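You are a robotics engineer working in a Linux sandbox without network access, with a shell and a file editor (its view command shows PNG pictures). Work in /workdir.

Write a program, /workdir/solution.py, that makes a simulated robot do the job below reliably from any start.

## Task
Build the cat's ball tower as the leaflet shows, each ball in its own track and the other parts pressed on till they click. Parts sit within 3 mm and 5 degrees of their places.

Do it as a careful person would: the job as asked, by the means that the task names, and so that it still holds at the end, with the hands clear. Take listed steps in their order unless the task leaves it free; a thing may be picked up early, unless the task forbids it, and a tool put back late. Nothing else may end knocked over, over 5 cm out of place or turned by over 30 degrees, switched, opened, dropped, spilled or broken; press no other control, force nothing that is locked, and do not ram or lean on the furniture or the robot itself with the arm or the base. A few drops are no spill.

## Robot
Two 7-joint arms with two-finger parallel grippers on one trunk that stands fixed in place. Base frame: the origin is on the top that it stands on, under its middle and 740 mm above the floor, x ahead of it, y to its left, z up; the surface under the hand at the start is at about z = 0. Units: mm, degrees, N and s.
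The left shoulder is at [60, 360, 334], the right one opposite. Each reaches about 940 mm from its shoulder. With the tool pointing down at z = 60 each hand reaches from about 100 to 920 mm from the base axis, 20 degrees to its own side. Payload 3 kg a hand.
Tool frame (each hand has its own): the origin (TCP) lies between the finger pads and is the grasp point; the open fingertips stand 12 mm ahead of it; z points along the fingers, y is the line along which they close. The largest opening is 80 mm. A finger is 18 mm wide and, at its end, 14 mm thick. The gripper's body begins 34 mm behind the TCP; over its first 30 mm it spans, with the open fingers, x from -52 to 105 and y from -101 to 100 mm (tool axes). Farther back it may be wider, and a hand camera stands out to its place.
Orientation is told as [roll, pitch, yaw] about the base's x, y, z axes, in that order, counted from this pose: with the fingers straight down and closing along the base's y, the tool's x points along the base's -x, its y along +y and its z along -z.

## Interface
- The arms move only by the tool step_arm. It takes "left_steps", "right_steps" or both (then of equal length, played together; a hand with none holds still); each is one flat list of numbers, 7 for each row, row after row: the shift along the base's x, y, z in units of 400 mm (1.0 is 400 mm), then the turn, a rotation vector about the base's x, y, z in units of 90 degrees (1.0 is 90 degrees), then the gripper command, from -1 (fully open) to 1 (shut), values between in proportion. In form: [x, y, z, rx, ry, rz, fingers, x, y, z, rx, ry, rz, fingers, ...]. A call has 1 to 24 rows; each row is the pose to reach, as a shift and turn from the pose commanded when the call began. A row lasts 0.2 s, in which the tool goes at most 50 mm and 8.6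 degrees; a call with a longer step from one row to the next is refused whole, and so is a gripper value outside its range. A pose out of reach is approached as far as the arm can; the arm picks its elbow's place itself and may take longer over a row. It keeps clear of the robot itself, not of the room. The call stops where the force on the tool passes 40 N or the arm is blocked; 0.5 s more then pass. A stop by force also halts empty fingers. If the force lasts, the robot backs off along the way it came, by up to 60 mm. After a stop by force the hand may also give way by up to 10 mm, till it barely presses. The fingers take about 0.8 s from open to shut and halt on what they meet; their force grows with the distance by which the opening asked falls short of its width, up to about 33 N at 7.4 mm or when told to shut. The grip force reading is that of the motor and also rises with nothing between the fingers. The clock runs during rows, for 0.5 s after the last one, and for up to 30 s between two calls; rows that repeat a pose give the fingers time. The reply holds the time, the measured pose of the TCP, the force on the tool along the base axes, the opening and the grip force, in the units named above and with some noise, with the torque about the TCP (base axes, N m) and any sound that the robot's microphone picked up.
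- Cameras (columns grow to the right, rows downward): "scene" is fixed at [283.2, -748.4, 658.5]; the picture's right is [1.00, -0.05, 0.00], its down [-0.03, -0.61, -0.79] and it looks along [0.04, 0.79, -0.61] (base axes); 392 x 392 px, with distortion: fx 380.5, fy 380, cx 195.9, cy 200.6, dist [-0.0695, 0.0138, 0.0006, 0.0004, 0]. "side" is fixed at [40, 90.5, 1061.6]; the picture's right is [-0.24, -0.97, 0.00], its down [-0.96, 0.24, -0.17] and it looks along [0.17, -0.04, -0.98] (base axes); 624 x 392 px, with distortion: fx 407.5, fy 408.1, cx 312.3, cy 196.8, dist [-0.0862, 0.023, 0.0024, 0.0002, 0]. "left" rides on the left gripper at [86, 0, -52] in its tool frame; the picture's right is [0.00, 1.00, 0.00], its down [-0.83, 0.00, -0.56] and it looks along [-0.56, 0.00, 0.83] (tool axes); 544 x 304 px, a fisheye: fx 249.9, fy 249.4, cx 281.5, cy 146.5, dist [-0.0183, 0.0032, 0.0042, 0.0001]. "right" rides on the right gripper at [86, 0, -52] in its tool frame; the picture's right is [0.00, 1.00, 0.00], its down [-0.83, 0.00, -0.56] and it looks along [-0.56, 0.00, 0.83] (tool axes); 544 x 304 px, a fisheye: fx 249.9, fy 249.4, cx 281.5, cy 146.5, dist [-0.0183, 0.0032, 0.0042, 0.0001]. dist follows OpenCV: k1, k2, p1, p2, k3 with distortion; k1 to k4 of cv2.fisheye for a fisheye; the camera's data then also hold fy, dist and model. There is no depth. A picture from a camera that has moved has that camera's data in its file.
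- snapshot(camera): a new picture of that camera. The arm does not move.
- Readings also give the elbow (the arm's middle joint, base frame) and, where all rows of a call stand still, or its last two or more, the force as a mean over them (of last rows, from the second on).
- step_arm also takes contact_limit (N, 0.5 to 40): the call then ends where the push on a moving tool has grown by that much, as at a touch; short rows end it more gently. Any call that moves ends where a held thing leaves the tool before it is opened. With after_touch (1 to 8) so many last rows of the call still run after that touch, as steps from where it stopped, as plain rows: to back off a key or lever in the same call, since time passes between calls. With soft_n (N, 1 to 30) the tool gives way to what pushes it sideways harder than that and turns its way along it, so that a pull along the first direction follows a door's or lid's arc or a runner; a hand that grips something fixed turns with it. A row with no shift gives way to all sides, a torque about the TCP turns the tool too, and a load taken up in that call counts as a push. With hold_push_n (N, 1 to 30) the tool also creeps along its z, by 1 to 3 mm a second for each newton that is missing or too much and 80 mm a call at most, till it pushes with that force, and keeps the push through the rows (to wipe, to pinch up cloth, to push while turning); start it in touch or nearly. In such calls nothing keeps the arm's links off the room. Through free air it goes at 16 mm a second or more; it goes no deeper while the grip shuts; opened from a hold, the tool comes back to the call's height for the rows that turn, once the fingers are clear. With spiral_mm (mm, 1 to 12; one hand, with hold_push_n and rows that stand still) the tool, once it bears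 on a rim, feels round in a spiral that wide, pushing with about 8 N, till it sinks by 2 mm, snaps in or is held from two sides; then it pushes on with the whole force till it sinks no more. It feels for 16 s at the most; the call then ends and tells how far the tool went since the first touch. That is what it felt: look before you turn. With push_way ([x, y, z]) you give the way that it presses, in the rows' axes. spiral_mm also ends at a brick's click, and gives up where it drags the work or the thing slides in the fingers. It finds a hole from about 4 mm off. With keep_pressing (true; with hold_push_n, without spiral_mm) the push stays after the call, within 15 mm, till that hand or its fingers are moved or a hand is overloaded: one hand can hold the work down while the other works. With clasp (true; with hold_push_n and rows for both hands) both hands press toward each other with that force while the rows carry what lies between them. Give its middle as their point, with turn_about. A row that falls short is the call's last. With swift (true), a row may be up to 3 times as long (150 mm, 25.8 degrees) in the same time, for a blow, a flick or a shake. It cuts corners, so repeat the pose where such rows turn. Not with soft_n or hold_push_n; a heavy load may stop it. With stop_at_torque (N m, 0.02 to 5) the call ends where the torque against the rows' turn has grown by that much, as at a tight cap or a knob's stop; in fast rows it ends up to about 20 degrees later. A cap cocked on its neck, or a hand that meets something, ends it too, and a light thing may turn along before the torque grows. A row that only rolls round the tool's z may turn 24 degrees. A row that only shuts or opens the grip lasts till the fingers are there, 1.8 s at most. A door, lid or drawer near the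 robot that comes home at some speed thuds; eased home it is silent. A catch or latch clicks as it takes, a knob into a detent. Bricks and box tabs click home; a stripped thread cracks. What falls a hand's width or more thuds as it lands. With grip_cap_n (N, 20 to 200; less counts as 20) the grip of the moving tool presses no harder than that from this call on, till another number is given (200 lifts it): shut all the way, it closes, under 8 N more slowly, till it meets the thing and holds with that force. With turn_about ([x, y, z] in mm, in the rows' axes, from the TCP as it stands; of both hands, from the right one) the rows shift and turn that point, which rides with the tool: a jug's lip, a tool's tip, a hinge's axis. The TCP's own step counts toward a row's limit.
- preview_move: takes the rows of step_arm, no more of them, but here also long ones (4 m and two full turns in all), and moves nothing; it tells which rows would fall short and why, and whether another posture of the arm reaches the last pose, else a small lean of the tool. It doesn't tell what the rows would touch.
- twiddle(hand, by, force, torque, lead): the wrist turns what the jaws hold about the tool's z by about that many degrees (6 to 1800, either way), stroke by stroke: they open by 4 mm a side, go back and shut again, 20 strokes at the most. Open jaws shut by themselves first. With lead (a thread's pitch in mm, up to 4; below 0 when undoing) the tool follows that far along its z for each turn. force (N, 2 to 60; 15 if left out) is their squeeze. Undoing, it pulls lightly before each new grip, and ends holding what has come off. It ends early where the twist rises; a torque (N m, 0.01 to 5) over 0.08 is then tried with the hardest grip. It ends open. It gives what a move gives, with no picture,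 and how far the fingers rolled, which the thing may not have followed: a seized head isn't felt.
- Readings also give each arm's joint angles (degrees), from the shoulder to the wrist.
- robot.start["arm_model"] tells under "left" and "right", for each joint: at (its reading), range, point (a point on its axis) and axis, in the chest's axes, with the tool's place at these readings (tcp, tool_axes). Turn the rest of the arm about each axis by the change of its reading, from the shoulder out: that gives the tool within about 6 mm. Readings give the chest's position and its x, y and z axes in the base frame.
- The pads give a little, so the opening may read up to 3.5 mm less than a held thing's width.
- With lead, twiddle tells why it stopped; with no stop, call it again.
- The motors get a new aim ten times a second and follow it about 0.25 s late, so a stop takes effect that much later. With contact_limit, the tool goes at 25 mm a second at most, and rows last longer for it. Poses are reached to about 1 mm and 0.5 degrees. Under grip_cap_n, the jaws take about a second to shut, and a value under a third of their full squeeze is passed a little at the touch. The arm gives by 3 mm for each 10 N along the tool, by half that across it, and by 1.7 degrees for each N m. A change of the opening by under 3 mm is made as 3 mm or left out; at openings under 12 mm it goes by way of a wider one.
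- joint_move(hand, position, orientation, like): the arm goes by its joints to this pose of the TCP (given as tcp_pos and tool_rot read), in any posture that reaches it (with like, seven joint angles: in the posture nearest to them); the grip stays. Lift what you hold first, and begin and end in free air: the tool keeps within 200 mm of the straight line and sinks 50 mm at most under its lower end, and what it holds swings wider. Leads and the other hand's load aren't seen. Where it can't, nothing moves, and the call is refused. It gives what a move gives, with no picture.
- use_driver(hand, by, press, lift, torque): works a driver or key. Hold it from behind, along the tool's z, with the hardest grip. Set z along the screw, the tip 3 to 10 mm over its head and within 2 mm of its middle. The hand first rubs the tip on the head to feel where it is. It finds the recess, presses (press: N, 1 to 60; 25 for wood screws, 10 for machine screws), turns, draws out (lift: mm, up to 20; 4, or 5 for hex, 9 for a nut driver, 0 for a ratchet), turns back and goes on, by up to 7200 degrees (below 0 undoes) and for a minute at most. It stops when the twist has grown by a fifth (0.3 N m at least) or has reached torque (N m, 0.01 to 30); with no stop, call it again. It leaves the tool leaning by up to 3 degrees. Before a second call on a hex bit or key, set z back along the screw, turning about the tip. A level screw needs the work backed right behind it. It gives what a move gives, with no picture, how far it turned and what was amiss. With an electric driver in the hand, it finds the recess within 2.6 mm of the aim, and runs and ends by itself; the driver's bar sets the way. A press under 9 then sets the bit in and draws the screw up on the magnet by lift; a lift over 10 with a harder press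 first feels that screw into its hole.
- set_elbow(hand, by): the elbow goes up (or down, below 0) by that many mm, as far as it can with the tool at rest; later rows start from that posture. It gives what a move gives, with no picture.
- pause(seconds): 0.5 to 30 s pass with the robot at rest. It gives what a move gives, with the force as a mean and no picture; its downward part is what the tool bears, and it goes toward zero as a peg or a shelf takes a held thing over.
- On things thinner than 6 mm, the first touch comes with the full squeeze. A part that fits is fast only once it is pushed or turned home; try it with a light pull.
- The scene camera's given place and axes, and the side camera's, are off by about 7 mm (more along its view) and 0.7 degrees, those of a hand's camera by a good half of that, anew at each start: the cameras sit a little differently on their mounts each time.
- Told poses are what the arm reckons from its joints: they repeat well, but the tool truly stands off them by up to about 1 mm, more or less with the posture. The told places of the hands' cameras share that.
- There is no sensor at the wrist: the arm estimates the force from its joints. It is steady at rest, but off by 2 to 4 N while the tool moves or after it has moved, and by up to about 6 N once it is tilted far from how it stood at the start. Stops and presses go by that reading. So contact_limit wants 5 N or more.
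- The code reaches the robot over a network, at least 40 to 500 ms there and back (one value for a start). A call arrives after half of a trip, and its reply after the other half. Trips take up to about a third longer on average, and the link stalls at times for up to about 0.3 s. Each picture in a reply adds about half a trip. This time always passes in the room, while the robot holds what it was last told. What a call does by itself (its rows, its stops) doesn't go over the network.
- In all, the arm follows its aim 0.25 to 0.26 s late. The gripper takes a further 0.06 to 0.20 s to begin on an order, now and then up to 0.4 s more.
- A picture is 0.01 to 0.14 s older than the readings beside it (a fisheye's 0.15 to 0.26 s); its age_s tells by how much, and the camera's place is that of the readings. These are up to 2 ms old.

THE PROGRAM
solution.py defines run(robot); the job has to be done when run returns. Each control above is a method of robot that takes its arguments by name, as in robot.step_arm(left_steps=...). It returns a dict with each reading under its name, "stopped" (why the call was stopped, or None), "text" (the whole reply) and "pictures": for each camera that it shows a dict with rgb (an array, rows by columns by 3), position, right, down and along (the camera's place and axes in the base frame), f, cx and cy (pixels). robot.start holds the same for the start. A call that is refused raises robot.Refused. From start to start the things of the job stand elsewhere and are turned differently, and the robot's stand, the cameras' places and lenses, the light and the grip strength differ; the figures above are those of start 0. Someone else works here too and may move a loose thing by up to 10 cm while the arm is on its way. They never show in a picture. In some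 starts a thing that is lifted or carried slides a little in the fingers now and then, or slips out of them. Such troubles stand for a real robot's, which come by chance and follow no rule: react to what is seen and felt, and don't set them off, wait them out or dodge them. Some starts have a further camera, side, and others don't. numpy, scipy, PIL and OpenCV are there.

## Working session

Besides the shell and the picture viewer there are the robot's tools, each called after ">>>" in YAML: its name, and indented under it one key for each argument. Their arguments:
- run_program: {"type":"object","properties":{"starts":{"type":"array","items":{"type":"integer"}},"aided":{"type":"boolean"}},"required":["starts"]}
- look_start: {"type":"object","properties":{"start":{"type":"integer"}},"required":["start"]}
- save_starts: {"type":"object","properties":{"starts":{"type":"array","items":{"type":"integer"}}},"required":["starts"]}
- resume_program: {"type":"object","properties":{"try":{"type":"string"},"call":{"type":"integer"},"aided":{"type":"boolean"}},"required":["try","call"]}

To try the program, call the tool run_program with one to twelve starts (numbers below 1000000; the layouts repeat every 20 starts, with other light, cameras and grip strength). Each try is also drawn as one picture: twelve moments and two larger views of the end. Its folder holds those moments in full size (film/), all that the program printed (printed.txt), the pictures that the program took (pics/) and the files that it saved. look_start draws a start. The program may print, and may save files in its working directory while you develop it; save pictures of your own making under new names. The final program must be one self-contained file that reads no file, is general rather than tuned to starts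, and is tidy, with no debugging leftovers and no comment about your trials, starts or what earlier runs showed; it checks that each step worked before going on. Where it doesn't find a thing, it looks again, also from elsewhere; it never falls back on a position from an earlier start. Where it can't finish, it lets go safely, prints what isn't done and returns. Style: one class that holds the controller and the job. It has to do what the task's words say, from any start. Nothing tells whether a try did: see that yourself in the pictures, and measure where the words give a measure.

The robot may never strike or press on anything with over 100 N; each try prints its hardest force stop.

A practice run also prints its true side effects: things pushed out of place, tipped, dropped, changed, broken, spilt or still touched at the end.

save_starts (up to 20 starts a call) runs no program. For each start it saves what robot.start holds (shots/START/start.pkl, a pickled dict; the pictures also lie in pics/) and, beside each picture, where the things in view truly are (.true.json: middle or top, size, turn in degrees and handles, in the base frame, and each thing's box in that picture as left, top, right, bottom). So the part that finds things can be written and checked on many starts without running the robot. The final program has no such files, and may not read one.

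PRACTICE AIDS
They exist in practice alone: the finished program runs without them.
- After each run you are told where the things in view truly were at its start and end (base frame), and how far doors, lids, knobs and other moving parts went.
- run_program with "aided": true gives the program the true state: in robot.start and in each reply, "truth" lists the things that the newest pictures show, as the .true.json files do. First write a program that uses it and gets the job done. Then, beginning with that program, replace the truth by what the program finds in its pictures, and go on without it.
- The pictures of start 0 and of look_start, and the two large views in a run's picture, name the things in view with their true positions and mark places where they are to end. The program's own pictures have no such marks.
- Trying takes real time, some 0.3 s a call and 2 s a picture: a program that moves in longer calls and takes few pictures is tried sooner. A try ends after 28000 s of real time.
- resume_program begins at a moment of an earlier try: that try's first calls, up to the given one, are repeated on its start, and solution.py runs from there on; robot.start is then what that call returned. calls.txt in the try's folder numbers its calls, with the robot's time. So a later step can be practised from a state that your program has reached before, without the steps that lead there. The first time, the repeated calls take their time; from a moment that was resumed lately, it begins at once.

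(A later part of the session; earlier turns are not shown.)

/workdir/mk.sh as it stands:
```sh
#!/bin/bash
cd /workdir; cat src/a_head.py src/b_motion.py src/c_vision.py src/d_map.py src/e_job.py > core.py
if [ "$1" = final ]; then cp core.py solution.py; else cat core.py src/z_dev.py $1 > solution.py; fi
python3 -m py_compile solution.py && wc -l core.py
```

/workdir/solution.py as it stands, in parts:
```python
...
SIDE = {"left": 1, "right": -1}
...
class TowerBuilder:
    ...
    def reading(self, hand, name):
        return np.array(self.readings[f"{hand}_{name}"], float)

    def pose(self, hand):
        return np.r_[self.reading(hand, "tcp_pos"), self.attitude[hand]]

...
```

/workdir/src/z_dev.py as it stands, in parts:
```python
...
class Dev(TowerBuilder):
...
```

>>> run_program:
  starts: [30,31,32,33,34,35,36,37,38,39,24,20]

```text
start 30: the program ran to its end; ended at 415 s after 253 calls; force stops 0; side effects: none; picture: runs/035_start30/film.png
truly, at the start (base frame, mm): cat tower base middle [324.0, -37.0, 34.0], turned 12.0 degrees; track ball middle [237.0, 280.0, 22.0], turned -89.0 degrees; track ball middle [237.0, 205.0, 22.0], turned -89.0 degrees; track ball middle [236.0, 355.0, 22.0], turned -89.0 degrees; middle ball track middle [391.0, 292.0, 32.0], turned -89.0 degrees; upper ball track middle [422.0, -365.0, 32.0], turned -85.0 degrees; tower roof middle [267.0, -290.0, 22.0], turned -85.0 degrees; spring stalk middle [263.0, -424.0, 58.0], turned -85.0 degrees; felt pompom middle [425.0, -220.0, 21.0], turned 126.0 degrees; cat tower leaflet middle [635.0, -40.0, 133.0], turned -90.0 degrees; first cat tower tray middle [342.0, 271.0, 6.0], turned -89.0 degrees; second cat tower tray middle [351.0,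 -331.0, 9.0], turned -85.0 degrees; blue t-shirt middle [349.0, 505.0, 39.0], its own corners (two of the hem, then the upper outer ends) [[353.0, 428.0, 7.0], [322.0, 511.0, 2.0], [449.0, 525.0, 1.0], [277.0, 449.0, 3.0]], the middle of its top edge [424.0, 566.0, 7.0], 15% lying open
truly, at the end (base frame, mm): cat tower base middle [324.0, -37.0, 34.0], turned 12.0 degrees; track ball middle [256.0, 2.0, 33.0], turned -78.0 degrees; track ball middle [266.0, -5.0, 77.0], turned -106.0 degrees; track ball middle [277.0, -10.0, 121.0], turned -85.0 degrees; middle ball track middle [324.0, -37.0, 84.0], turned -119.0 degrees; upper ball track middle [324.0, -37.0, 128.0], turned -55.0 degrees; tower roof middle [324.0, -37.0, 162.0], turned -71.0 degrees; spring stalk middle [324.0, -37.0, 220.0], turned -40.0 degrees; felt pompom middle [324.0, -37.0, 277.0], turned 64.0 degrees; blue t-shirt middle [349.0, 505.0, 39.0], its own corners (two of the hem, then the upper outer ends) [[353.0, 428.0, 7.0], [322.0, 511.0, 2.0], [449.0, 525.0, 1.0], [277.0, 449.0, 3.0]], the middle of its top edge [424.0, 566.0, 7.0], 15% lying open; second cat tower tray middle [351.0, -331.0, 9.0], turned -85.0 degrees; first cat tower tray middle [342.0, 271.0, 6.0], turned -89.0 degrees
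The tower is built.

start 31: the program ran to its end; ended at 410 s after 250 calls; force stops 0; side effects: none; picture: runs/035_start31/film.png
truly, at the start (base frame, mm): cat tower base middle [345.0, 14.0, 34.0], turned 91.0 degrees; track ball middle [228.0, 304.0, 22.0], turned -86.0 degrees; track ball middle [234.0, 229.0, 22.0], turned -86.0 degrees; track ball middle [223.0, 379.0, 22.0], turned -86.0 degrees; middle ball track middle [382.0, 325.0, 32.0], turned -86.0 degrees; upper ball track middle [408.0, -332.0, 32.0], turned -92.0 degrees; tower roof middle [262.0, -239.0, 22.0], turned -92.0 degrees; spring stalk middle [243.0, -372.0, 58.0], turned -92.0 degrees; felt pompom middle [379.0, -209.0, 21.0], turned -73.0 degrees; cat tower leaflet middle [635.0, -73.0, 133.0], turned -91.0 degrees; first cat tower tray middle [334.0, 302.0, 6.0], turned -86.0 degrees
truly, at the end (base frame, mm): cat tower base middle [344.0, 14.0, 34.0], turned 92.0 degrees; track ball middle [277.0, 53.0, 33.0], turned -77.0 degrees; track ball middle [289.0, 46.0, 77.0], turned -104.0 degrees; track ball middle [298.0, 41.0, 121.0], turned -95.0 degrees; middle ball track middle [344.0, 14.0, 84.0], turned -115.0 degrees; upper ball track middle [344.0, 14.0, 128.0], turned -62.0 degrees; tower roof middle [344.0, 14.0, 162.0], turned -77.0 degrees; spring stalk middle [344.0, 14.0, 220.0], turned -62.0 degrees; felt pompom middle [344.0, 14.0, 277.0], turned -57.0 degrees; blue t-shirt middle [349.0, 555.0, 39.0], its own corners (two of the hem, then the upper outer ends) [[353.0, 478.0, 7.0], [322.0, 561.0, 2.0], [449.0, 575.0, 1.0], [277.0, 499.0, 3.0]], the middle of its top edge [424.0, 616.0, 7.0], 15% lying open; first cat tower tray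 middle [334.0, 302.0, 6.0], turned -86.0 degrees; second cat tower tray middle [341.0, -290.0, 9.0], turned -92.0 degrees
The tower is built.

start 32: the program ran to its end; ended at 430 s after 277 calls; force stops 0; side effects: none; picture: runs/035_start32/film.png
truly, at the start (base frame, mm): cat tower base middle [252.0, -35.0, 34.0], turned -165.0 degrees; track ball middle [206.0, 272.0, 22.0], turned -91.0 degrees; track ball middle [204.0, 197.0, 22.0], turned -91.0 degrees; track ball middle [207.0, 347.0, 22.0], turned -91.0 degrees; middle ball track middle [361.0, 279.0, 32.0], turned -91.0 degrees; upper ball track middle [366.0, -363.0, 32.0], turned -90.0 degrees; tower roof middle [218.0, -274.0, 22.0], turned -90.0 degrees; spring stalk middle [203.0, -407.0, 58.0], turned -90.0 degrees; felt pompom middle [363.0, -228.0, 21.0], turned 117.0 degrees; cat tower leaflet middle [595.0, -60.0, 133.0], turned -90.0 degrees; second cat tower tray middle [298.0, -322.0, 9.0], turned -90.0 degrees; first cat tower tray middle [311.0, 260.0, 6.0], turned -91.0 degrees
truly, at the end (base frame, mm): cat tower base middle [251.0, -35.0, 34.0], turned -164.0 degrees; track ball middle [182.0, 4.0, 33.0], turned -83.0 degrees; track ball middle [195.0, -3.0, 77.0], turned -94.0 degrees; track ball middle [206.0, -7.0, 121.0], turned -141.0 degrees; middle ball track middle [251.0, -35.0, 84.0], turned -107.0 degrees; upper ball track middle [251.0, -35.0, 128.0], turned -60.0 degrees; tower roof middle [251.0, -35.0, 162.0], turned -75.0 degrees; spring stalk middle [251.0, -35.0, 220.0], turned -48.0 degrees; felt pompom middle [251.0, -35.0, 277.0], turned 89.0 degrees; blue t-shirt middle [299.0, 505.0, 39.0], its own corners (two of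 the hem, then the upper outer ends) [[303.0, 428.0, 7.0], [272.0, 511.0, 2.0], [399.0, 525.0, 1.0], [227.0, 449.0, 3.0]], the middle of its top edge [374.0, 566.0, 7.0], 15% lying open; second cat tower tray middle [298.0, -322.0, 9.0], turned -90.0 degrees; first cat tower tray middle [310.0, 259.0, 6.0], turned -91.0 degrees
adding the orange part: the orange part slipped out of the fingers
adding the blue part: the left arm fell short
The tower is built.

start 33: the program ran to its end; ended at 406 s after 265 calls; force stops 0; side effects: none; picture: runs/035_start33/film.png
truly, at the start (base frame, mm): cat tower base middle [315.0, -35.0, 34.0], turned -72.0 degrees; track ball middle [289.0, 268.0, 22.0], turned -88.0 degrees; track ball middle [291.0, 193.0, 22.0], turned -88.0 degrees; track ball middle [287.0, 343.0, 22.0], turned -88.0 degrees; middle ball track middle [444.0, 282.0, 32.0], turned -88.0 degrees; upper ball track middle [453.0, -421.0, 32.0], turned -97.0 degrees; tower roof middle [317.0, -315.0, 22.0], turned -97.0 degrees; spring stalk middle [286.0, -446.0, 58.0], turned -97.0 degrees; felt pompom middle [498.0, 76.0, 17.0], turned 108.0 degrees; cat tower leaflet middle [692.0, -37.0, 133.0], turned -90.0 degrees; first cat tower tray middle [394.0, 261.0, 6.0], turned -88.0 degrees; blue t-shirt middle [399.0, 505.0, 39.0], its own corners (two of the hem, then the upper outer ends) [[403.0, 428.0, 7.0], [372.0, 511.0, 2.0], [499.0, 525.0, 1.0], [327.0, 449.0, 3.0]], the middle of its top edge [474.0, 566.0, 7.0], 15% lying open
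truly, at the end (base frame, mm): cat tower base middle [314.0, -34.0, 34.0], turned -72.0 degrees; track ball middle [247.0, 6.0, 33.0], turned -90.0 degrees; track ball middle [258.0, -1.0, 77.0], turned -103.0 degrees; track ball middle [268.0, -7.0, 121.0], turned -161.0 degrees; middle ball track middle [314.0, -34.0, 84.0], turned -118.0 degrees; upper ball track middle [314.0, -34.0, 128.0], turned -68.0 degrees; tower roof middle [314.0, -34.0, 162.0], turned -67.0 degrees; spring stalk middle [314.0, -34.0, 220.0], turned -52.0 degrees; felt pompom middle [314.0, -34.0, 277.0], turned 123.0 degrees; blue t-shirt middle [399.0, 505.0, 39.0], its own corners (two of the hem, then the upper outer ends) [[403.0, 428.0, 7.0], [372.0, 511.0, 2.0], [499.0, 525.0, 1.0], [327.0, 449.0, 3.0]], the middle of its top edge [474.0, 566.0, 7.0], 15% lying open; second cat tower tray middle [390.0, -373.0, 9.0], turned -97.0 degrees; first cat tower tray middle [394.0, 261.0, 6.0], turned -88.0 degrees
adding the orange part: the orange part has moved
adding the orange part: the orange part has moved
The tower is built.

start 34: the program ran to its end; ended at 381 s after 261 calls; force stops 0; side effects: none; picture: runs/035_start34/film.png
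truly, at the start (base frame, mm): cat tower base middle [315.0, -90.0, 34.0], turned -7.0 degrees; track ball middle [230.0, 227.0, 22.0], turned -90.0 degrees; track ball middle [229.0, 152.0, 22.0], turned -90.0 degrees; track ball middle [230.0, 302.0, 22.0], turned -90.0 degrees; middle ball track middle [385.0, 236.0, 32.0], turned -90.0 degrees; upper ball track middle [414.0, -402.0, 32.0], turned -88.0 degrees; tower roof middle [263.0, -320.0, 22.0], turned -88.0 degrees; spring stalk middle [253.0, -453.0, 58.0], turned -88.0 degrees; felt pompom middle [383.0, -249.0, 21.0], turned 151.0 degrees; cat tower leaflet middle [636.0, -72.0, 133.0], turned -87.0 degrees; second cat tower tray middle [345.0, -365.0, 9.0], turned -88.0 degrees; first cat tower tray middle [335.0, 217.0, 6.0], turned -90.0 degrees
truly, at the end (base frame, mm): cat tower base middle [314.0, -89.0, 34.0], turned -7.0 degrees; track ball middle [247.0, -51.0, 33.0], turned -79.0 degrees; track ball middle [258.0, -57.0, 77.0], turned -90.0 degrees; track ball middle [269.0, -63.0, 121.0], turned -71.0 degrees; middle ball track middle [314.0, -89.0, 84.0], turned -110.0 degrees; upper ball track middle [314.0, -89.0, 128.0], turned -58.0 degrees; tower roof middle [314.0, -89.0, 162.0], turned -53.0 degrees; spring stalk middle [314.0, -89.0, 220.0], turned -43.0 degrees; felt pompom middle [314.0, -89.0, 277.0], turned 92.0 degrees; blue t-shirt middle [349.0, 456.0, 39.0], its own corners (two of the hem, then the upper outer ends) [[353.0, 378.0, 7.0], [322.0, 461.0, 2.0], [448.0, 475.0, 1.0], [277.0, 399.0, 3.0]], the middle of its top edge [424.0, 516.0, 7.0], 15% lying open; second cat tower tray middle [345.0, -365.0, 9.0], turned -88.0 degrees; first cat tower tray middle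 [335.0, 217.0, 6.0], turned -90.0 degrees
adding the orange part: the orange part has moved
adding the orange part: the orange part has moved
The tower is built.

start 35: the program ran to its end; ended at 479 s after 257 calls; force stops 0; side effects: none; picture: runs/035_start35/film.png
truly, at the start (base frame, mm): cat tower base middle [376.0, -15.0, 34.0], turned -98.0 degrees; track ball middle [281.0, 271.0, 22.0], turned -83.0 degrees; track ball middle [290.0, 196.0, 22.0], turned -83.0 degrees; track ball middle [273.0, 345.0, 22.0], turned -83.0 degrees; middle ball track middle [434.0, 299.0, 32.0], turned -83.0 degrees; upper ball track middle [463.0, -332.0, 32.0], turned -89.0 degrees; tower roof middle [315.0, -245.0, 22.0], turned -89.0 degrees; spring stalk middle [301.0, -379.0, 58.0], turned -89.0 degrees; felt pompom middle [431.0, -193.0, 21.0], turned 12.0 degrees; cat tower leaflet middle [688.0, -67.0, 133.0], turned -89.0 degrees; first cat tower tray middle [387.0, 273.0, 6.0], turned -83.0 degrees; second cat tower tray middle [395.0, -293.0, 9.0], turned -89.0 degrees; blue t-shirt middle [399.0, 555.0, 39.0], its own corners (two of the hem, then the upper outer ends) [[403.0, 478.0, 7.0], [372.0, 561.0, 2.0], [499.0, 575.0, 1.0], [327.0, 499.0, 3.0]], the middle of its top edge [474.0, 616.0, 7.0], 15% lying open
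truly, at the end (base frame, mm): cat tower base middle [376.0, -14.0, 34.0], turned -98.0 degrees; track ball middle [309.0, 25.0, 33.0], turned -84.0 degrees; track ball middle [321.0, 18.0, 77.0], turned -99.0 degrees; track ball middle [330.0, 13.0, 121.0], turned -87.0 degrees; middle ball track middle [376.0, -14.0, 84.0], turned -112.0 degrees; upper ball track middle [376.0, -14.0, 128.0], turned -59.0 degrees; tower roof middle [376.0, -14.0, 162.0], turned -75.0 degrees; spring stalk middle [376.0, -14.0, 220.0], turned -59.0 degrees; felt pompom middle [376.0, -14.0, 277.0], turned -32.0 degrees; blue t-shirt middle [399.0, 555.0, 39.0], its own corners (two of the hem, then the upper outer ends) [[403.0, 478.0, 7.0], [372.0, 561.0, 2.0], [499.0, 575.0, 1.0], [327.0, 499.0, 3.0]], the middle of its top edge [474.0, 616.0, 7.0], 15% lying open; second cat tower tray middle [395.0, -293.0, 9.0], turned -89.0 degrees; first cat tower tray middle [387.0, 274.0, 6.0], turned -83.0 degrees
The tower is built.

start 36: the program ran to its end; ended at 479 s after 276 calls; force stops 0; side effects: none; picture: runs/035_start36/film.png
truly, at the start (base frame, mm): cat tower base middle [365.0, -30.0, 34.0], turned -92.0 degrees; track ball middle [279.0, 270.0, 22.0], turned -90.0 degrees; track ball middle [280.0, 195.0, 22.0], turned -90.0 degrees; track ball middle [279.0, 345.0, 22.0], turned -90.0 degrees; middle ball track middle [434.0, 281.0, 32.0], turned -90.0 degrees; upper ball track middle [461.0, -400.0, 32.0], turned -85.0 degrees; tower roof middle [306.0, -326.0, 22.0], turned -85.0 degrees; spring stalk middle [303.0, -460.0, 58.0], turned -85.0 degrees; felt pompom middle [519.0, -38.0, 17.0], turned -99.0 degrees; cat tower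 leaflet middle [672.0, 32.0, 133.0], turned -94.0 degrees; first cat tower tray middle [384.0, 261.0, 6.0], turned -90.0 degrees; blue t-shirt middle [399.0, 505.0, 39.0], its own corners (two of the hem, then the upper outer ends) [[403.0, 428.0, 7.0], [372.0, 511.0, 2.0], [499.0, 525.0, 1.0], [327.0, 449.0, 3.0]], the middle of its top edge [474.0, 566.0, 7.0], 15% lying open; second cat tower tray middle [390.0, -367.0, 9.0], turned -85.0 degrees
truly, at the end (base frame, mm): cat tower base middle [365.0, -30.0, 34.0], turned -92.0 degrees; track ball middle [298.0, 12.0, 33.0], turned -120.0 degrees; track ball middle [310.0, 3.0, 77.0], turned -105.0 degrees; track ball middle [320.0, -3.0, 121.0], turned -82.0 degrees; middle ball track middle [365.0, -30.0, 84.0], turned -120.0 degrees; upper ball track middle [365.0, -30.0, 128.0], turned -54.0 degrees; tower roof middle [365.0, -30.0, 162.0], turned -54.0 degrees; spring stalk middle [365.0, -30.0, 220.0], turned -38.0 degrees; felt pompom middle [365.0, -29.0, 277.0], turned -132.0 degrees; blue t-shirt middle [399.0, 505.0, 39.0], its own corners (two of the hem, then the upper outer ends) [[403.0, 428.0, 7.0], [372.0, 511.0, 2.0], [499.0, 525.0, 1.0], [327.0, 449.0, 3.0]], the middle of its top edge [474.0, 566.0, 7.0], 15% lying open; second cat tower tray middle [389.0, -362.0, 9.0], turned -85.0 degrees; first cat tower tray middle [385.0, 261.0, 6.0], turned -90.0 degrees
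The tower is built.

start 37: the program ran to its end; ended at 394 s after 253 calls; force stops 0; side effects: none; picture: runs/035_start37/film.png
truly, at the start (base frame, mm): cat tower base middle [288.0, -42.0, 34.0], turned -62.0 degrees; track ball middle [250.0, 262.0, 22.0], turned -90.0 degrees; track ball middle [250.0, 187.0, 22.0], turned -90.0 degrees; track ball middle [251.0, 337.0, 22.0], turned -90.0 degrees; middle ball track middle [405.0, 271.0, 32.0], turned -90.0 degrees; upper ball track middle [407.0, -384.0, 32.0], turned -92.0 degrees; tower roof middle [262.0, -292.0, 22.0], turned -92.0 degrees; spring stalk middle [243.0, -425.0, 58.0], turned -92.0 degrees; felt pompom middle [489.0, -65.0, 17.0], turned 143.0 degrees; first cat tower tray middle [355.0, 252.0, 6.0], turned -90.0 degrees; cat tower leaflet middle [634.0, -9.0, 133.0], turned -88.0 degrees; second cat tower tray middle [341.0, -342.0, 9.0], turned -92.0 degrees; blue t-shirt middle [349.0, 506.0, 39.0], its own corners (two of the hem, then the upper outer ends) [[353.0, 428.0, 7.0], [322.0, 511.0, 2.0], [448.0, 525.0, 1.0], [277.0, 449.0, 3.0]], the middle of its top edge [424.0, 566.0, 7.0], 15% lying open
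truly, at the end (base frame, mm): cat tower base middle [287.0, -41.0, 34.0], turned -62.0 degrees; track ball middle [220.0, -2.0, 33.0], turned -79.0 degrees; track ball middle [231.0, -8.0, 77.0], turned -106.0 degrees; track ball middle [241.0, -13.0, 121.0], turned -83.0 degrees; middle ball track middle [287.0, -41.0, 84.0], turned -120.0 degrees; upper ball track middle [287.0, -41.0, 128.0], turned -62.0 degrees; tower roof middle [287.0, -41.0, 162.0], turned -77.0 degrees; spring stalk middle [287.0, -41.0, 220.0], turned -47.0 degrees; felt pompom middle [287.0, -41.0, 277.0], turned 157.0 degrees; blue t-shirt middle [349.0, 506.0, 39.0], its own corners (two of the hem, then the upper outer ends) [[353.0, 428.0, 7.0], [322.0, 511.0, 2.0], [448.0, 525.0, 1.0], [277.0, 449.0, 3.0]], the middle of its top edge [424.0, 566.0, 7.0], 15% lying open; second cat tower tray middle [341.0, -342.0, 9.0], turned -92.0 degrees; first cat tower tray middle [356.0, 252.0, 6.0], turned -90.0 degrees
The tower is built.

start 38: the program ran to its end; ended at 452 s after 279 calls; force stops 0; side effects: none; picture: runs/035_start38/film.png
truly, at the start (base frame, mm): cat tower base middle [316.0, -16.0, 34.0], turned -90.0 degrees; track ball middle [233.0, 253.0, 22.0], turned -90.0 degrees; track ball middle [233.0, 178.0, 22.0], turned -90.0 degrees; track ball middle [233.0, 328.0, 22.0], turned -90.0 degrees; middle ball track middle [388.0, 263.0, 32.0], turned -90.0 degrees; upper ball track middle [410.0, -374.0, 32.0], turned -91.0 degrees; tower roof middle [264.0, -283.0, 22.0], turned -91.0 degrees; spring stalk middle [246.0, -416.0, 58.0], turned -91.0 degrees; felt pompom middle [476.0, -183.0, 17.0], turned -101.0 degrees; cat tower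 leaflet middle [635.0, -80.0, 133.0], turned -91.0 degrees; first cat tower tray middle [338.0, 243.0, 6.0], turned -90.0 degrees; blue t-shirt middle [349.0, 505.0, 39.0], its own corners (two of the hem, then the upper outer ends) [[353.0, 428.0, 7.0], [322.0, 511.0, 2.0], [449.0, 525.0, 1.0], [277.0, 449.0, 3.0]], the middle of its top edge [424.0, 566.0, 7.0], 15% lying open; second cat tower tray middle [343.0, -333.0, 9.0], turned -91.0 degrees
truly, at the end (base frame, mm): cat tower base middle [316.0, -15.0, 34.0], turned -90.0 degrees; track ball middle [250.0, 24.0, 33.0], turned -79.0 degrees; track ball middle [260.0, 20.0, 77.0], turned -45.0 degrees; track ball middle [271.0, 11.0, 121.0], turned -85.0 degrees; middle ball track middle [316.0, -15.0, 84.0], turned -105.0 degrees; upper ball track middle [316.0, -15.0, 128.0], turned -62.0 degrees; tower roof middle [316.0, -15.0, 162.0], turned -77.0 degrees; spring stalk middle [316.0, -15.0, 220.0], turned -46.0 degrees; felt pompom middle [316.0, -15.0, 277.0], turned -147.0 degrees; blue t-shirt middle [349.0, 505.0, 39.0], its own corners (two of the hem, then the upper outer ends) [[353.0, 428.0, 7.0], [322.0, 511.0, 2.0], [449.0, 525.0, 1.0], [277.0, 449.0, 3.0]], the middle of its top edge [424.0, 566.0, 7.0], 15% lying open; second cat tower tray middle [343.0, -333.0, 9.0], turned -91.0 degrees; first cat tower tray middle [338.0, 243.0, 6.0], turned -90.0 degrees
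The tower is built.

start 39: the program ran to its end; ended at 423 s after 254 calls; force stops 0; side effects: none; picture: runs/035_start39/film.png
truly, at the start (base frame, mm): cat tower base middle [276.0, -32.0, 34.0], turned -164.0 degrees; track ball middle [255.0, 258.0, 22.0], turned -90.0 degrees; track ball middle [255.0, 183.0, 22.0], turned -90.0 degrees; track ball middle [255.0, 333.0, 22.0], turned -90.0 degrees; middle ball track middle [410.0, 269.0, 32.0], turned -90.0 degrees; upper ball track middle [411.0, -386.0, 32.0], turned -94.0 degrees; tower roof middle [270.0, -287.0, 22.0], turned -94.0 degrees; spring stalk middle [245.0, -419.0, 58.0], turned -94.0 degrees; felt pompom middle [427.0, -243.0, 21.0], turned 99.0 degrees; cat tower leaflet middle [642.0, -24.0, 133.0], turned -89.0 degrees; second cat tower tray middle [346.0, -341.0, 9.0], turned -94.0 degrees; first cat tower tray middle [360.0, 249.0, 6.0], turned -90.0 degrees
truly, at the end (base frame, mm): cat tower base middle [276.0, -31.0, 34.0], turned -164.0 degrees; track ball middle [209.0, 8.0, 33.0], turned -91.0 degrees; track ball middle [220.0, 2.0, 77.0], turned -90.0 degrees; track ball middle [230.0, -4.0, 121.0], turned -82.0 degrees; middle ball track middle [276.0, -31.0, 84.0], turned -120.0 degrees; upper ball track middle [276.0, -31.0, 128.0], turned -65.0 degrees; tower roof middle [276.0, -31.0, 162.0], turned -79.0 degrees; spring stalk middle [276.0, -31.0, 220.0], turned -50.0 degrees; felt pompom middle [276.0, -31.0, 277.0], turned 54.0 degrees; blue t-shirt middle [349.0, 505.0, 39.0], its own corners (two of the hem, then the upper outer ends) [[353.0, 428.0, 7.0], [322.0, 511.0, 2.0], [449.0, 525.0, 1.0], [277.0, 449.0, 3.0]], the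 middle of its top edge [424.0, 566.0, 7.0], 15% lying open; second cat tower tray middle [346.0, -341.0, 9.0], turned -94.0 degrees; first cat tower tray middle [360.0, 249.0, 6.0], turned -90.0 degrees
The tower is built.

start 24: the program ran to its end; ended at 452 s after 290 calls; force stops 0; side effects: none; picture: runs/035_start24/film.png
truly, at the start (base frame, mm): cat tower base middle [273.0, 0.0, 34.0], turned 163.0 degrees; track ball middle [198.0, 307.0, 22.0], turned -92.0 degrees; track ball middle [196.0, 232.0, 22.0], turned -92.0 degrees; track ball middle [200.0, 382.0, 22.0], turned -92.0 degrees; middle ball track middle [353.0, 313.0, 32.0], turned -92.0 degrees; upper ball track middle [363.0, -353.0, 32.0], turned -92.0 degrees; tower roof middle [217.0, -260.0, 22.0], turned -92.0 degrees; spring stalk middle [198.0, -392.0, 58.0], turned -92.0 degrees; felt pompom middle [452.0, 45.0, 17.0], turned -175.0 degrees; cat tower leaflet middle [592.0, 21.0, 133.0], turned -90.0 degrees; first cat tower tray middle [303.0, 295.0, 6.0], turned -92.0 degrees; blue t-shirt middle [299.0, 555.0, 39.0], its own corners (two of the hem, then the upper outer ends) [[303.0, 478.0, 7.0], [272.0, 561.0, 2.0], [399.0, 575.0, 1.0], [227.0, 499.0, 3.0]], the middle of its top edge [374.0, 616.0, 7.0], 15% lying open
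truly, at the end (base frame, mm): cat tower base middle [272.0, 1.0, 34.0], turned 163.0 degrees; track ball middle [204.0, 39.0, 33.0], turned -83.0 degrees; track ball middle [216.0, 33.0, 77.0], turned -105.0 degrees; track ball middle [226.0, 27.0, 121.0], turned -131.0 degrees; middle ball track middle [272.0, 1.0, 84.0], turned -106.0 degrees; upper ball track middle [272.0, 1.0, 128.0], turned -62.0 degrees; tower roof middle [272.0, 1.0, 162.0], turned -77.0 degrees; spring stalk middle [272.0, 1.0, 220.0], turned -62.0 degrees; felt pompom middle [272.0, 1.0, 277.0], turned 172.0 degrees; blue t-shirt middle [299.0, 556.0, 39.0], its own corners (two of the hem, then the upper outer ends) [[303.0, 478.0, 7.0], [272.0, 561.0, 2.0], [399.0, 575.0, 1.0], [227.0, 499.0, 3.0]], the middle of its top edge [374.0, 616.0, 7.0], 15% lying open; second cat tower tray middle [296.0, -310.0, 9.0], turned -92.0 degrees; first cat tower tray middle [303.0, 295.0, 6.0], turned -92.0 degrees
adding the orange part: the orange part has moved
adding the orange part: the orange part has moved
The tower is built.

start 20: the program ran to its end; ended at 406 s after 266 calls; force stops 1, the hardest at 45 N; side effects: none; picture: runs/035_start20/film.png
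truly, at the start (base frame, mm): cat tower base middle [239.0, 24.0, 34.0], turned 101.0 degrees; track ball middle [193.0, 322.0, 22.0], turned -90.0 degrees; track ball middle [193.0, 247.0, 22.0], turned -90.0 degrees; track ball middle [193.0, 397.0, 22.0], turned -90.0 degrees; middle ball track middle [348.0, 332.0, 32.0], turned -90.0 degrees; upper ball track middle [377.0, -297.0, 32.0], turned -88.0 degrees; tower roof middle [226.0, -213.0, 22.0], turned -88.0 degrees; spring stalk middle [215.0, -347.0, 58.0], turned -88.0 degrees; felt pompom middle [409.0, -52.0, 17.0], turned 160.0 degrees; cat tower leaflet middle [586.0, 60.0, 133.0], turned -91.0 degrees; first cat tower tray middle [298.0, 312.0, 6.0], turned -90.0 degrees; blue t-shirt middle [299.0, 555.0, 39.0], its own corners (two of the hem, then the upper outer ends) [[303.0, 478.0, 7.0], [272.0, 561.0, 2.0], [399.0, 575.0, 1.0], [227.0, 499.0, 3.0]], the middle of its top edge [374.0, 616.0, 7.0], 15% lying open; second cat tower tray middle [308.0, -259.0, 9.0], turned -88.0 degrees
truly, at the end (base frame, mm): cat tower base middle [237.0, 23.0, 34.0], turned 102.0 degrees; track ball middle [184.0, 78.0, 33.0], turned -96.0 degrees; track ball middle [181.0, 55.0, 77.0], turned -107.0 degrees; track ball middle [192.0, 49.0, 121.0], turned -130.0 degrees; middle ball track middle [237.0, 23.0, 84.0], turned -118.0 degrees; upper ball track middle [237.0, 23.0, 128.0], turned -58.0 degrees; tower roof middle [237.0, 23.0, 162.0], turned -74.0 degrees; spring stalk middle [237.0, 23.0, 220.0], turned -59.0 degrees; felt pompom middle [237.0, 23.0, 277.0], turned 175.0 degrees; blue t-shirt middle [299.0, 555.0, 39.0], its own corners (two of the hem, then the upper outer ends) [[303.0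, 478.0, 7.0], [272.0, 561.0, 2.0], [399.0, 575.0, 1.0], [227.0, 499.0, 3.0]], the middle of its top edge [374.0, 616.0, 7.0], 15% lying open; first cat tower tray middle [298.0, 312.0, 6.0], turned -90.0 degrees; second cat tower tray middle [308.0, -259.0, 9.0], turned -88.0 degrees
adding the orange part: the orange part has moved
adding the orange part: the orange part has moved
The tower is built.
```

```bash
cd /workdir && for d in runs/035_start*; do echo "# ${d#*start}: $(grep -v '^ *$' $d/printed.txt | tr '\n' '|' | cut -c1-400)"; done
```

```text
# 20: adding the orange part: the orange part has moved|adding the orange part: the orange part has moved|The tower is built.|
# 24: adding the orange part: the orange part has moved|adding the orange part: the orange part has moved|The tower is built.|
# 30: The tower is built.|
# 31: The tower is built.|
# 32: adding the orange part: the orange part slipped out of the fingers|adding the blue part: the left arm fell short|The tower is built.|
# 33: adding the orange part: the orange part has moved|adding the orange part: the orange part has moved|The tower is built.|
# 34: adding the orange part: the orange part has moved|adding the orange part: the orange part has moved|The tower is built.|
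# 35: The tower is built.|
# 36: The tower is built.|
# 37: The tower is built.|
# 38: The tower is built.|
# 39: The tower is built.|
```

View /workdir/runs/035_start20/film.png

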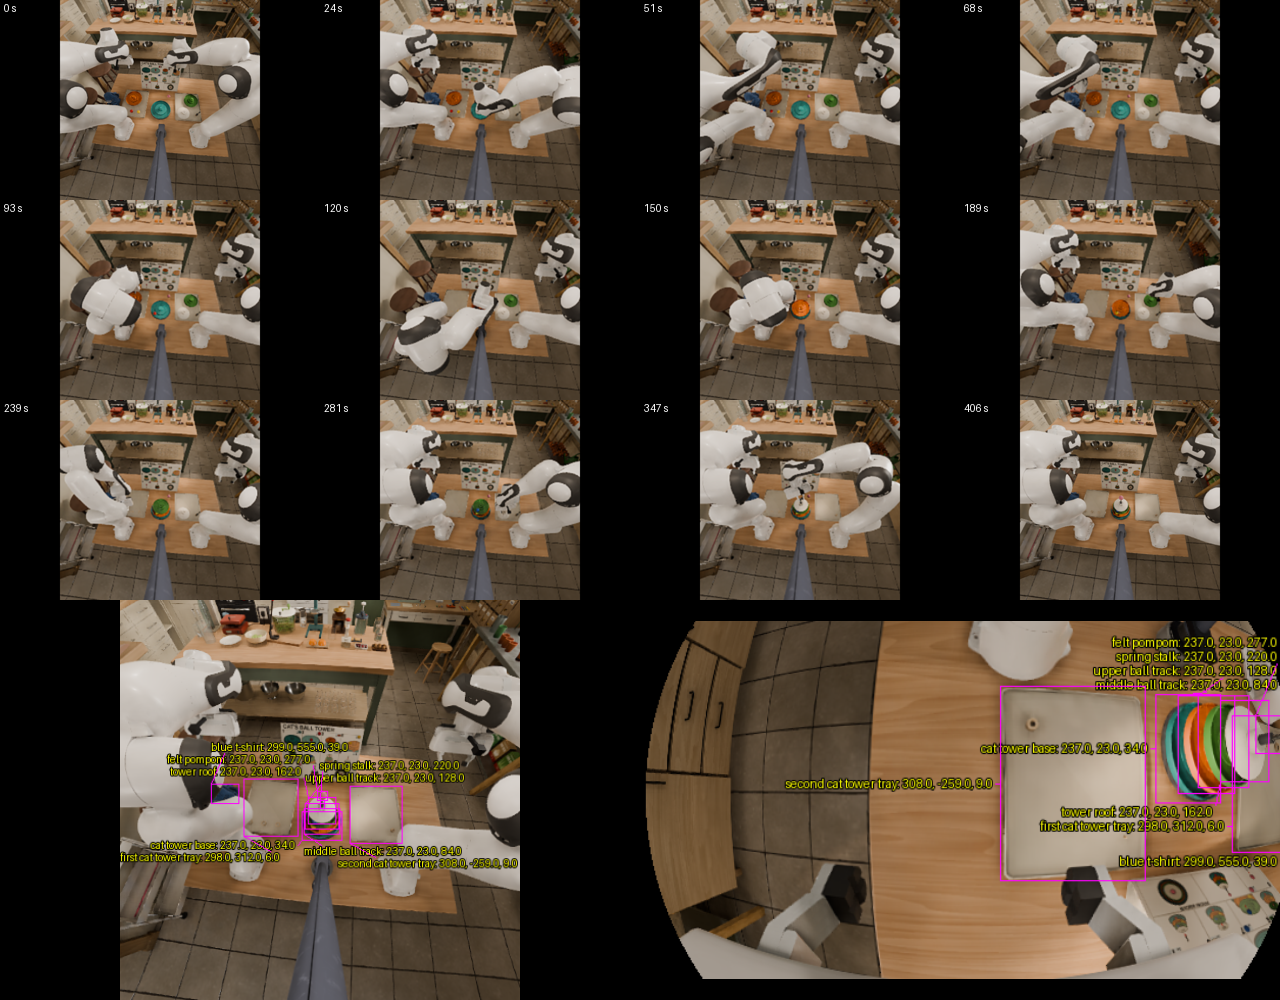

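```bash
cd /workdir && cp solution.py final_v1.py && cp -r src src_v1 && cat > exp27.py <<'E'
_call=Dev.call
def call(s,c,**a):
    o=_call(s,c,**a)
    if c=='step_arm':
        for h in SIDE:
            if f'{h}_steps' in a and (np.linalg.norm(s.reading(h,'force'))>9 or (o['stopped'] and 'force' in o['stopped'])): print(f'   [{s.n}] FORCE',h,s.reading(h,'force'),s.pose(h),o['stopped'])
    if c=='snapshot':
        for t in o.get('truth',[]):
            if 'tray' in t['name']:
                if np.linalg.norm(np.subtract(TR.setdefault(t['name'],t['centre']),t['centre']))>2: print(f'   [{s.n}] TRAY',t['name'],t['centre']); TR[t['name']]=t['centre']
    return o
TR={}
Dev.call=call
E
./mk.sh exp27.py
```

```text
1232 core.py
```

>>> run_program:
  starts: [20,32,36]
  aided: true

```text
start 20: the program ran to its end; ended at 404 s after 255 calls; force stops 1, the hardest at 52 N; side effects: none; picture: runs/036_start20/film.png
truly, at the start (base frame, mm): cat tower base middle [239.0, 24.0, 34.0], turned 101.0 degrees; track ball middle [193.0, 322.0, 22.0], turned -90.0 degrees; track ball middle [193.0, 247.0, 22.0], turned -90.0 degrees; track ball middle [193.0, 397.0, 22.0], turned -90.0 degrees; middle ball track middle [348.0, 332.0, 32.0], turned -90.0 degrees; upper ball track middle [377.0, -297.0, 32.0], turned -88.0 degrees; tower roof middle [226.0, -213.0, 22.0], turned -88.0 degrees; spring stalk middle [215.0, -347.0, 58.0], turned -88.0 degrees; felt pompom middle [409.0, -52.0, 17.0], turned 160.0 degrees; cat tower leaflet middle [586.0, 60.0, 133.0], turned -91.0 degrees; first cat tower tray middle [298.0, 312.0, 6.0], turned -90.0 degrees; blue t-shirt middle [299.0, 555.0, 39.0], its own corners (two of the hem, then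 the upper outer ends) [[303.0, 478.0, 7.0], [272.0, 561.0, 2.0], [399.0, 575.0, 1.0], [227.0, 499.0, 3.0]], the middle of its top edge [374.0, 616.0, 7.0], 15% lying open; second cat tower tray middle [308.0, -259.0, 9.0], turned -88.0 degrees
truly, at the end (base frame, mm): cat tower base middle [232.0, 14.0, 34.0], turned 101.0 degrees; track ball middle [180.0, 72.0, 33.0], turned -95.0 degrees; track ball middle [178.0, 51.0, 77.0], turned -112.0 degrees; track ball middle [187.0, 41.0, 121.0], turned -143.0 degrees; middle ball track middle [232.0, 14.0, 84.0], turned -120.0 degrees; upper ball track middle [232.0, 14.0, 128.0], turned -58.0 degrees; tower roof middle [232.0, 14.0, 162.0], turned -74.0 degrees; spring stalk middle [232.0, 14.0, 220.0], turned -59.0 degrees; felt pompom middle [232.0, 14.0, 277.0], turned 159.0 degrees; blue t-shirt middle [299.0, 555.0, 39.0], its own corners (two of the hem, then the upper outer ends) [[303.0, 478.0, 7.0], [272.0, 561.0, 2.0], [399.0, 575.0, 1.0], [227.0, 499.0, 3.0]], the middle of its top edge [374.0, 616.0, 7.0], 15% lying open; first cat tower tray middle [298.0, 312.0, 6.0], turned -90.0 degrees; second cat tower tray middle [308.0, -259.0, 9.0], turned -88.0 degrees

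start 32: the program ran to its end; ended at 416 s after 259 calls; force stops 0; side effects: none; picture: runs/036_start32/film.png
truly, at the start (base frame, mm): cat tower base middle [252.0, -35.0, 34.0], turned -165.0 degrees; track ball middle [206.0, 272.0, 22.0], turned -91.0 degrees; track ball middle [204.0, 197.0, 22.0], turned -91.0 degrees; track ball middle [207.0, 347.0, 22.0], turned -91.0 degrees; middle ball track middle [361.0, 279.0, 32.0], turned -91.0 degrees; upper ball track middle [366.0, -363.0, 32.0], turned -90.0 degrees; tower roof middle [218.0, -274.0, 22.0], turned -90.0 degrees; spring stalk middle [203.0, -407.0, 58.0], turned -90.0 degrees; felt pompom middle [363.0, -228.0, 21.0], turned 117.0 degrees; cat tower leaflet middle [595.0, -60.0, 133.0], turned -90.0 degrees; second cat tower tray middle [298.0, -322.0, 9.0], turned -90.0 degrees; first cat tower tray middle [311.0, 260.0, 6.0], turned -91.0 degrees
truly, at the end (base frame, mm): cat tower base middle [251.0, -35.0, 34.0], turned -164.0 degrees; track ball middle [183.0, 4.0, 33.0], turned -82.0 degrees; track ball middle [195.0, -3.0, 77.0], turned -94.0 degrees; track ball middle [205.0, -9.0, 121.0], turned -130.0 degrees; middle ball track middle [251.0, -35.0, 84.0], turned -106.0 degrees; upper ball track middle [251.0, -35.0, 128.0], turned -61.0 degrees; tower roof middle [251.0, -35.0, 162.0], turned -75.0 degrees; spring stalk middle [251.0, -35.0, 220.0], turned -46.0 degrees; felt pompom middle [251.0, -35.0, 277.0], turned 87.0 degrees; blue t-shirt middle [299.0, 505.0, 39.0], its own corners (two of the hem, then the upper outer ends) [[303.0, 428.0, 7.0], [272.0, 511.0, 2.0], [399.0, 525.0, 1.0], [227.0, 449.0, 3.0]], the middle of its top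 edge [374.0, 566.0, 7.0], 15% lying open; second cat tower tray middle [298.0, -322.0, 9.0], turned -90.0 degrees; first cat tower tray middle [311.0, 260.0, 6.0], turned -91.0 degrees

start 36: the program ran to its end; ended at 1021 s after 582 calls; force stops 0; side effects: none; picture: runs/036_start36/film.png
truly, at the start (base frame, mm): cat tower base middle [365.0, -30.0, 34.0], turned -92.0 degrees; track ball middle [279.0, 270.0, 22.0], turned -90.0 degrees; track ball middle [280.0, 195.0, 22.0], turned -90.0 degrees; track ball middle [279.0, 345.0, 22.0], turned -90.0 degrees; middle ball track middle [434.0, 281.0, 32.0], turned -90.0 degrees; upper ball track middle [461.0, -400.0, 32.0], turned -85.0 degrees; tower roof middle [306.0, -326.0, 22.0], turned -85.0 degrees; spring stalk middle [303.0, -460.0, 58.0], turned -85.0 degrees; felt pompom middle [519.0, -38.0, 17.0], turned -99.0 degrees; cat tower leaflet middle [672.0, 32.0, 133.0], turned -94.0 degrees; first cat tower tray middle [384.0, 261.0, 6.0], turned -90.0 degrees; blue t-shirt middle [399.0, 505.0, 39.0], its own corners (two of the hem, then the upper outer ends) [[403.0, 428.0, 7.0], [372.0, 511.0, 2.0], [499.0, 525.0, 1.0], [327.0, 449.0, 3.0]], the middle of its top edge [474.0, 566.0, 7.0], 15% lying open; second cat tower tray middle [390.0, -367.0, 9.0], turned -85.0 degrees
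truly, at the end (base frame, mm): cat tower base middle [365.0, -30.0, 34.0], turned -92.0 degrees; track ball middle [298.0, 10.0, 33.0], turned -120.0 degrees; track ball middle [310.0, 3.0, 77.0], turned -104.0 degrees; track ball middle [320.0, -3.0, 121.0], turned -82.0 degrees; middle ball track middle [365.0, -30.0, 84.0], turned -120.0 degrees; upper ball track middle [365.0, -30.0, 128.0], turned -55.0 degrees; tower roof middle [365.0, -30.0, 162.0], turned -55.0 degrees; spring stalk middle [365.0, -30.0, 220.0], turned -39.0 degrees; felt pompom middle [385.0, 252.0, 21.0], turned -114.0 degrees; blue t-shirt middle [399.0, 505.0, 39.0], its own corners (two of the hem, then the upper outer ends) [[403.0, 428.0, 7.0], [372.0, 511.0, 2.0], [499.0, 525.0, 1.0], [327.0, 449.0, 3.0]], the middle of its top edge [474.0, 566.0, 7.0], 15% lying open; second cat tower tray middle [390.0, -367.0, 9.0], turned -85.0 degrees; first cat tower tray middle [384.0, 259.0, 6.0], turned -90.0 degrees
```

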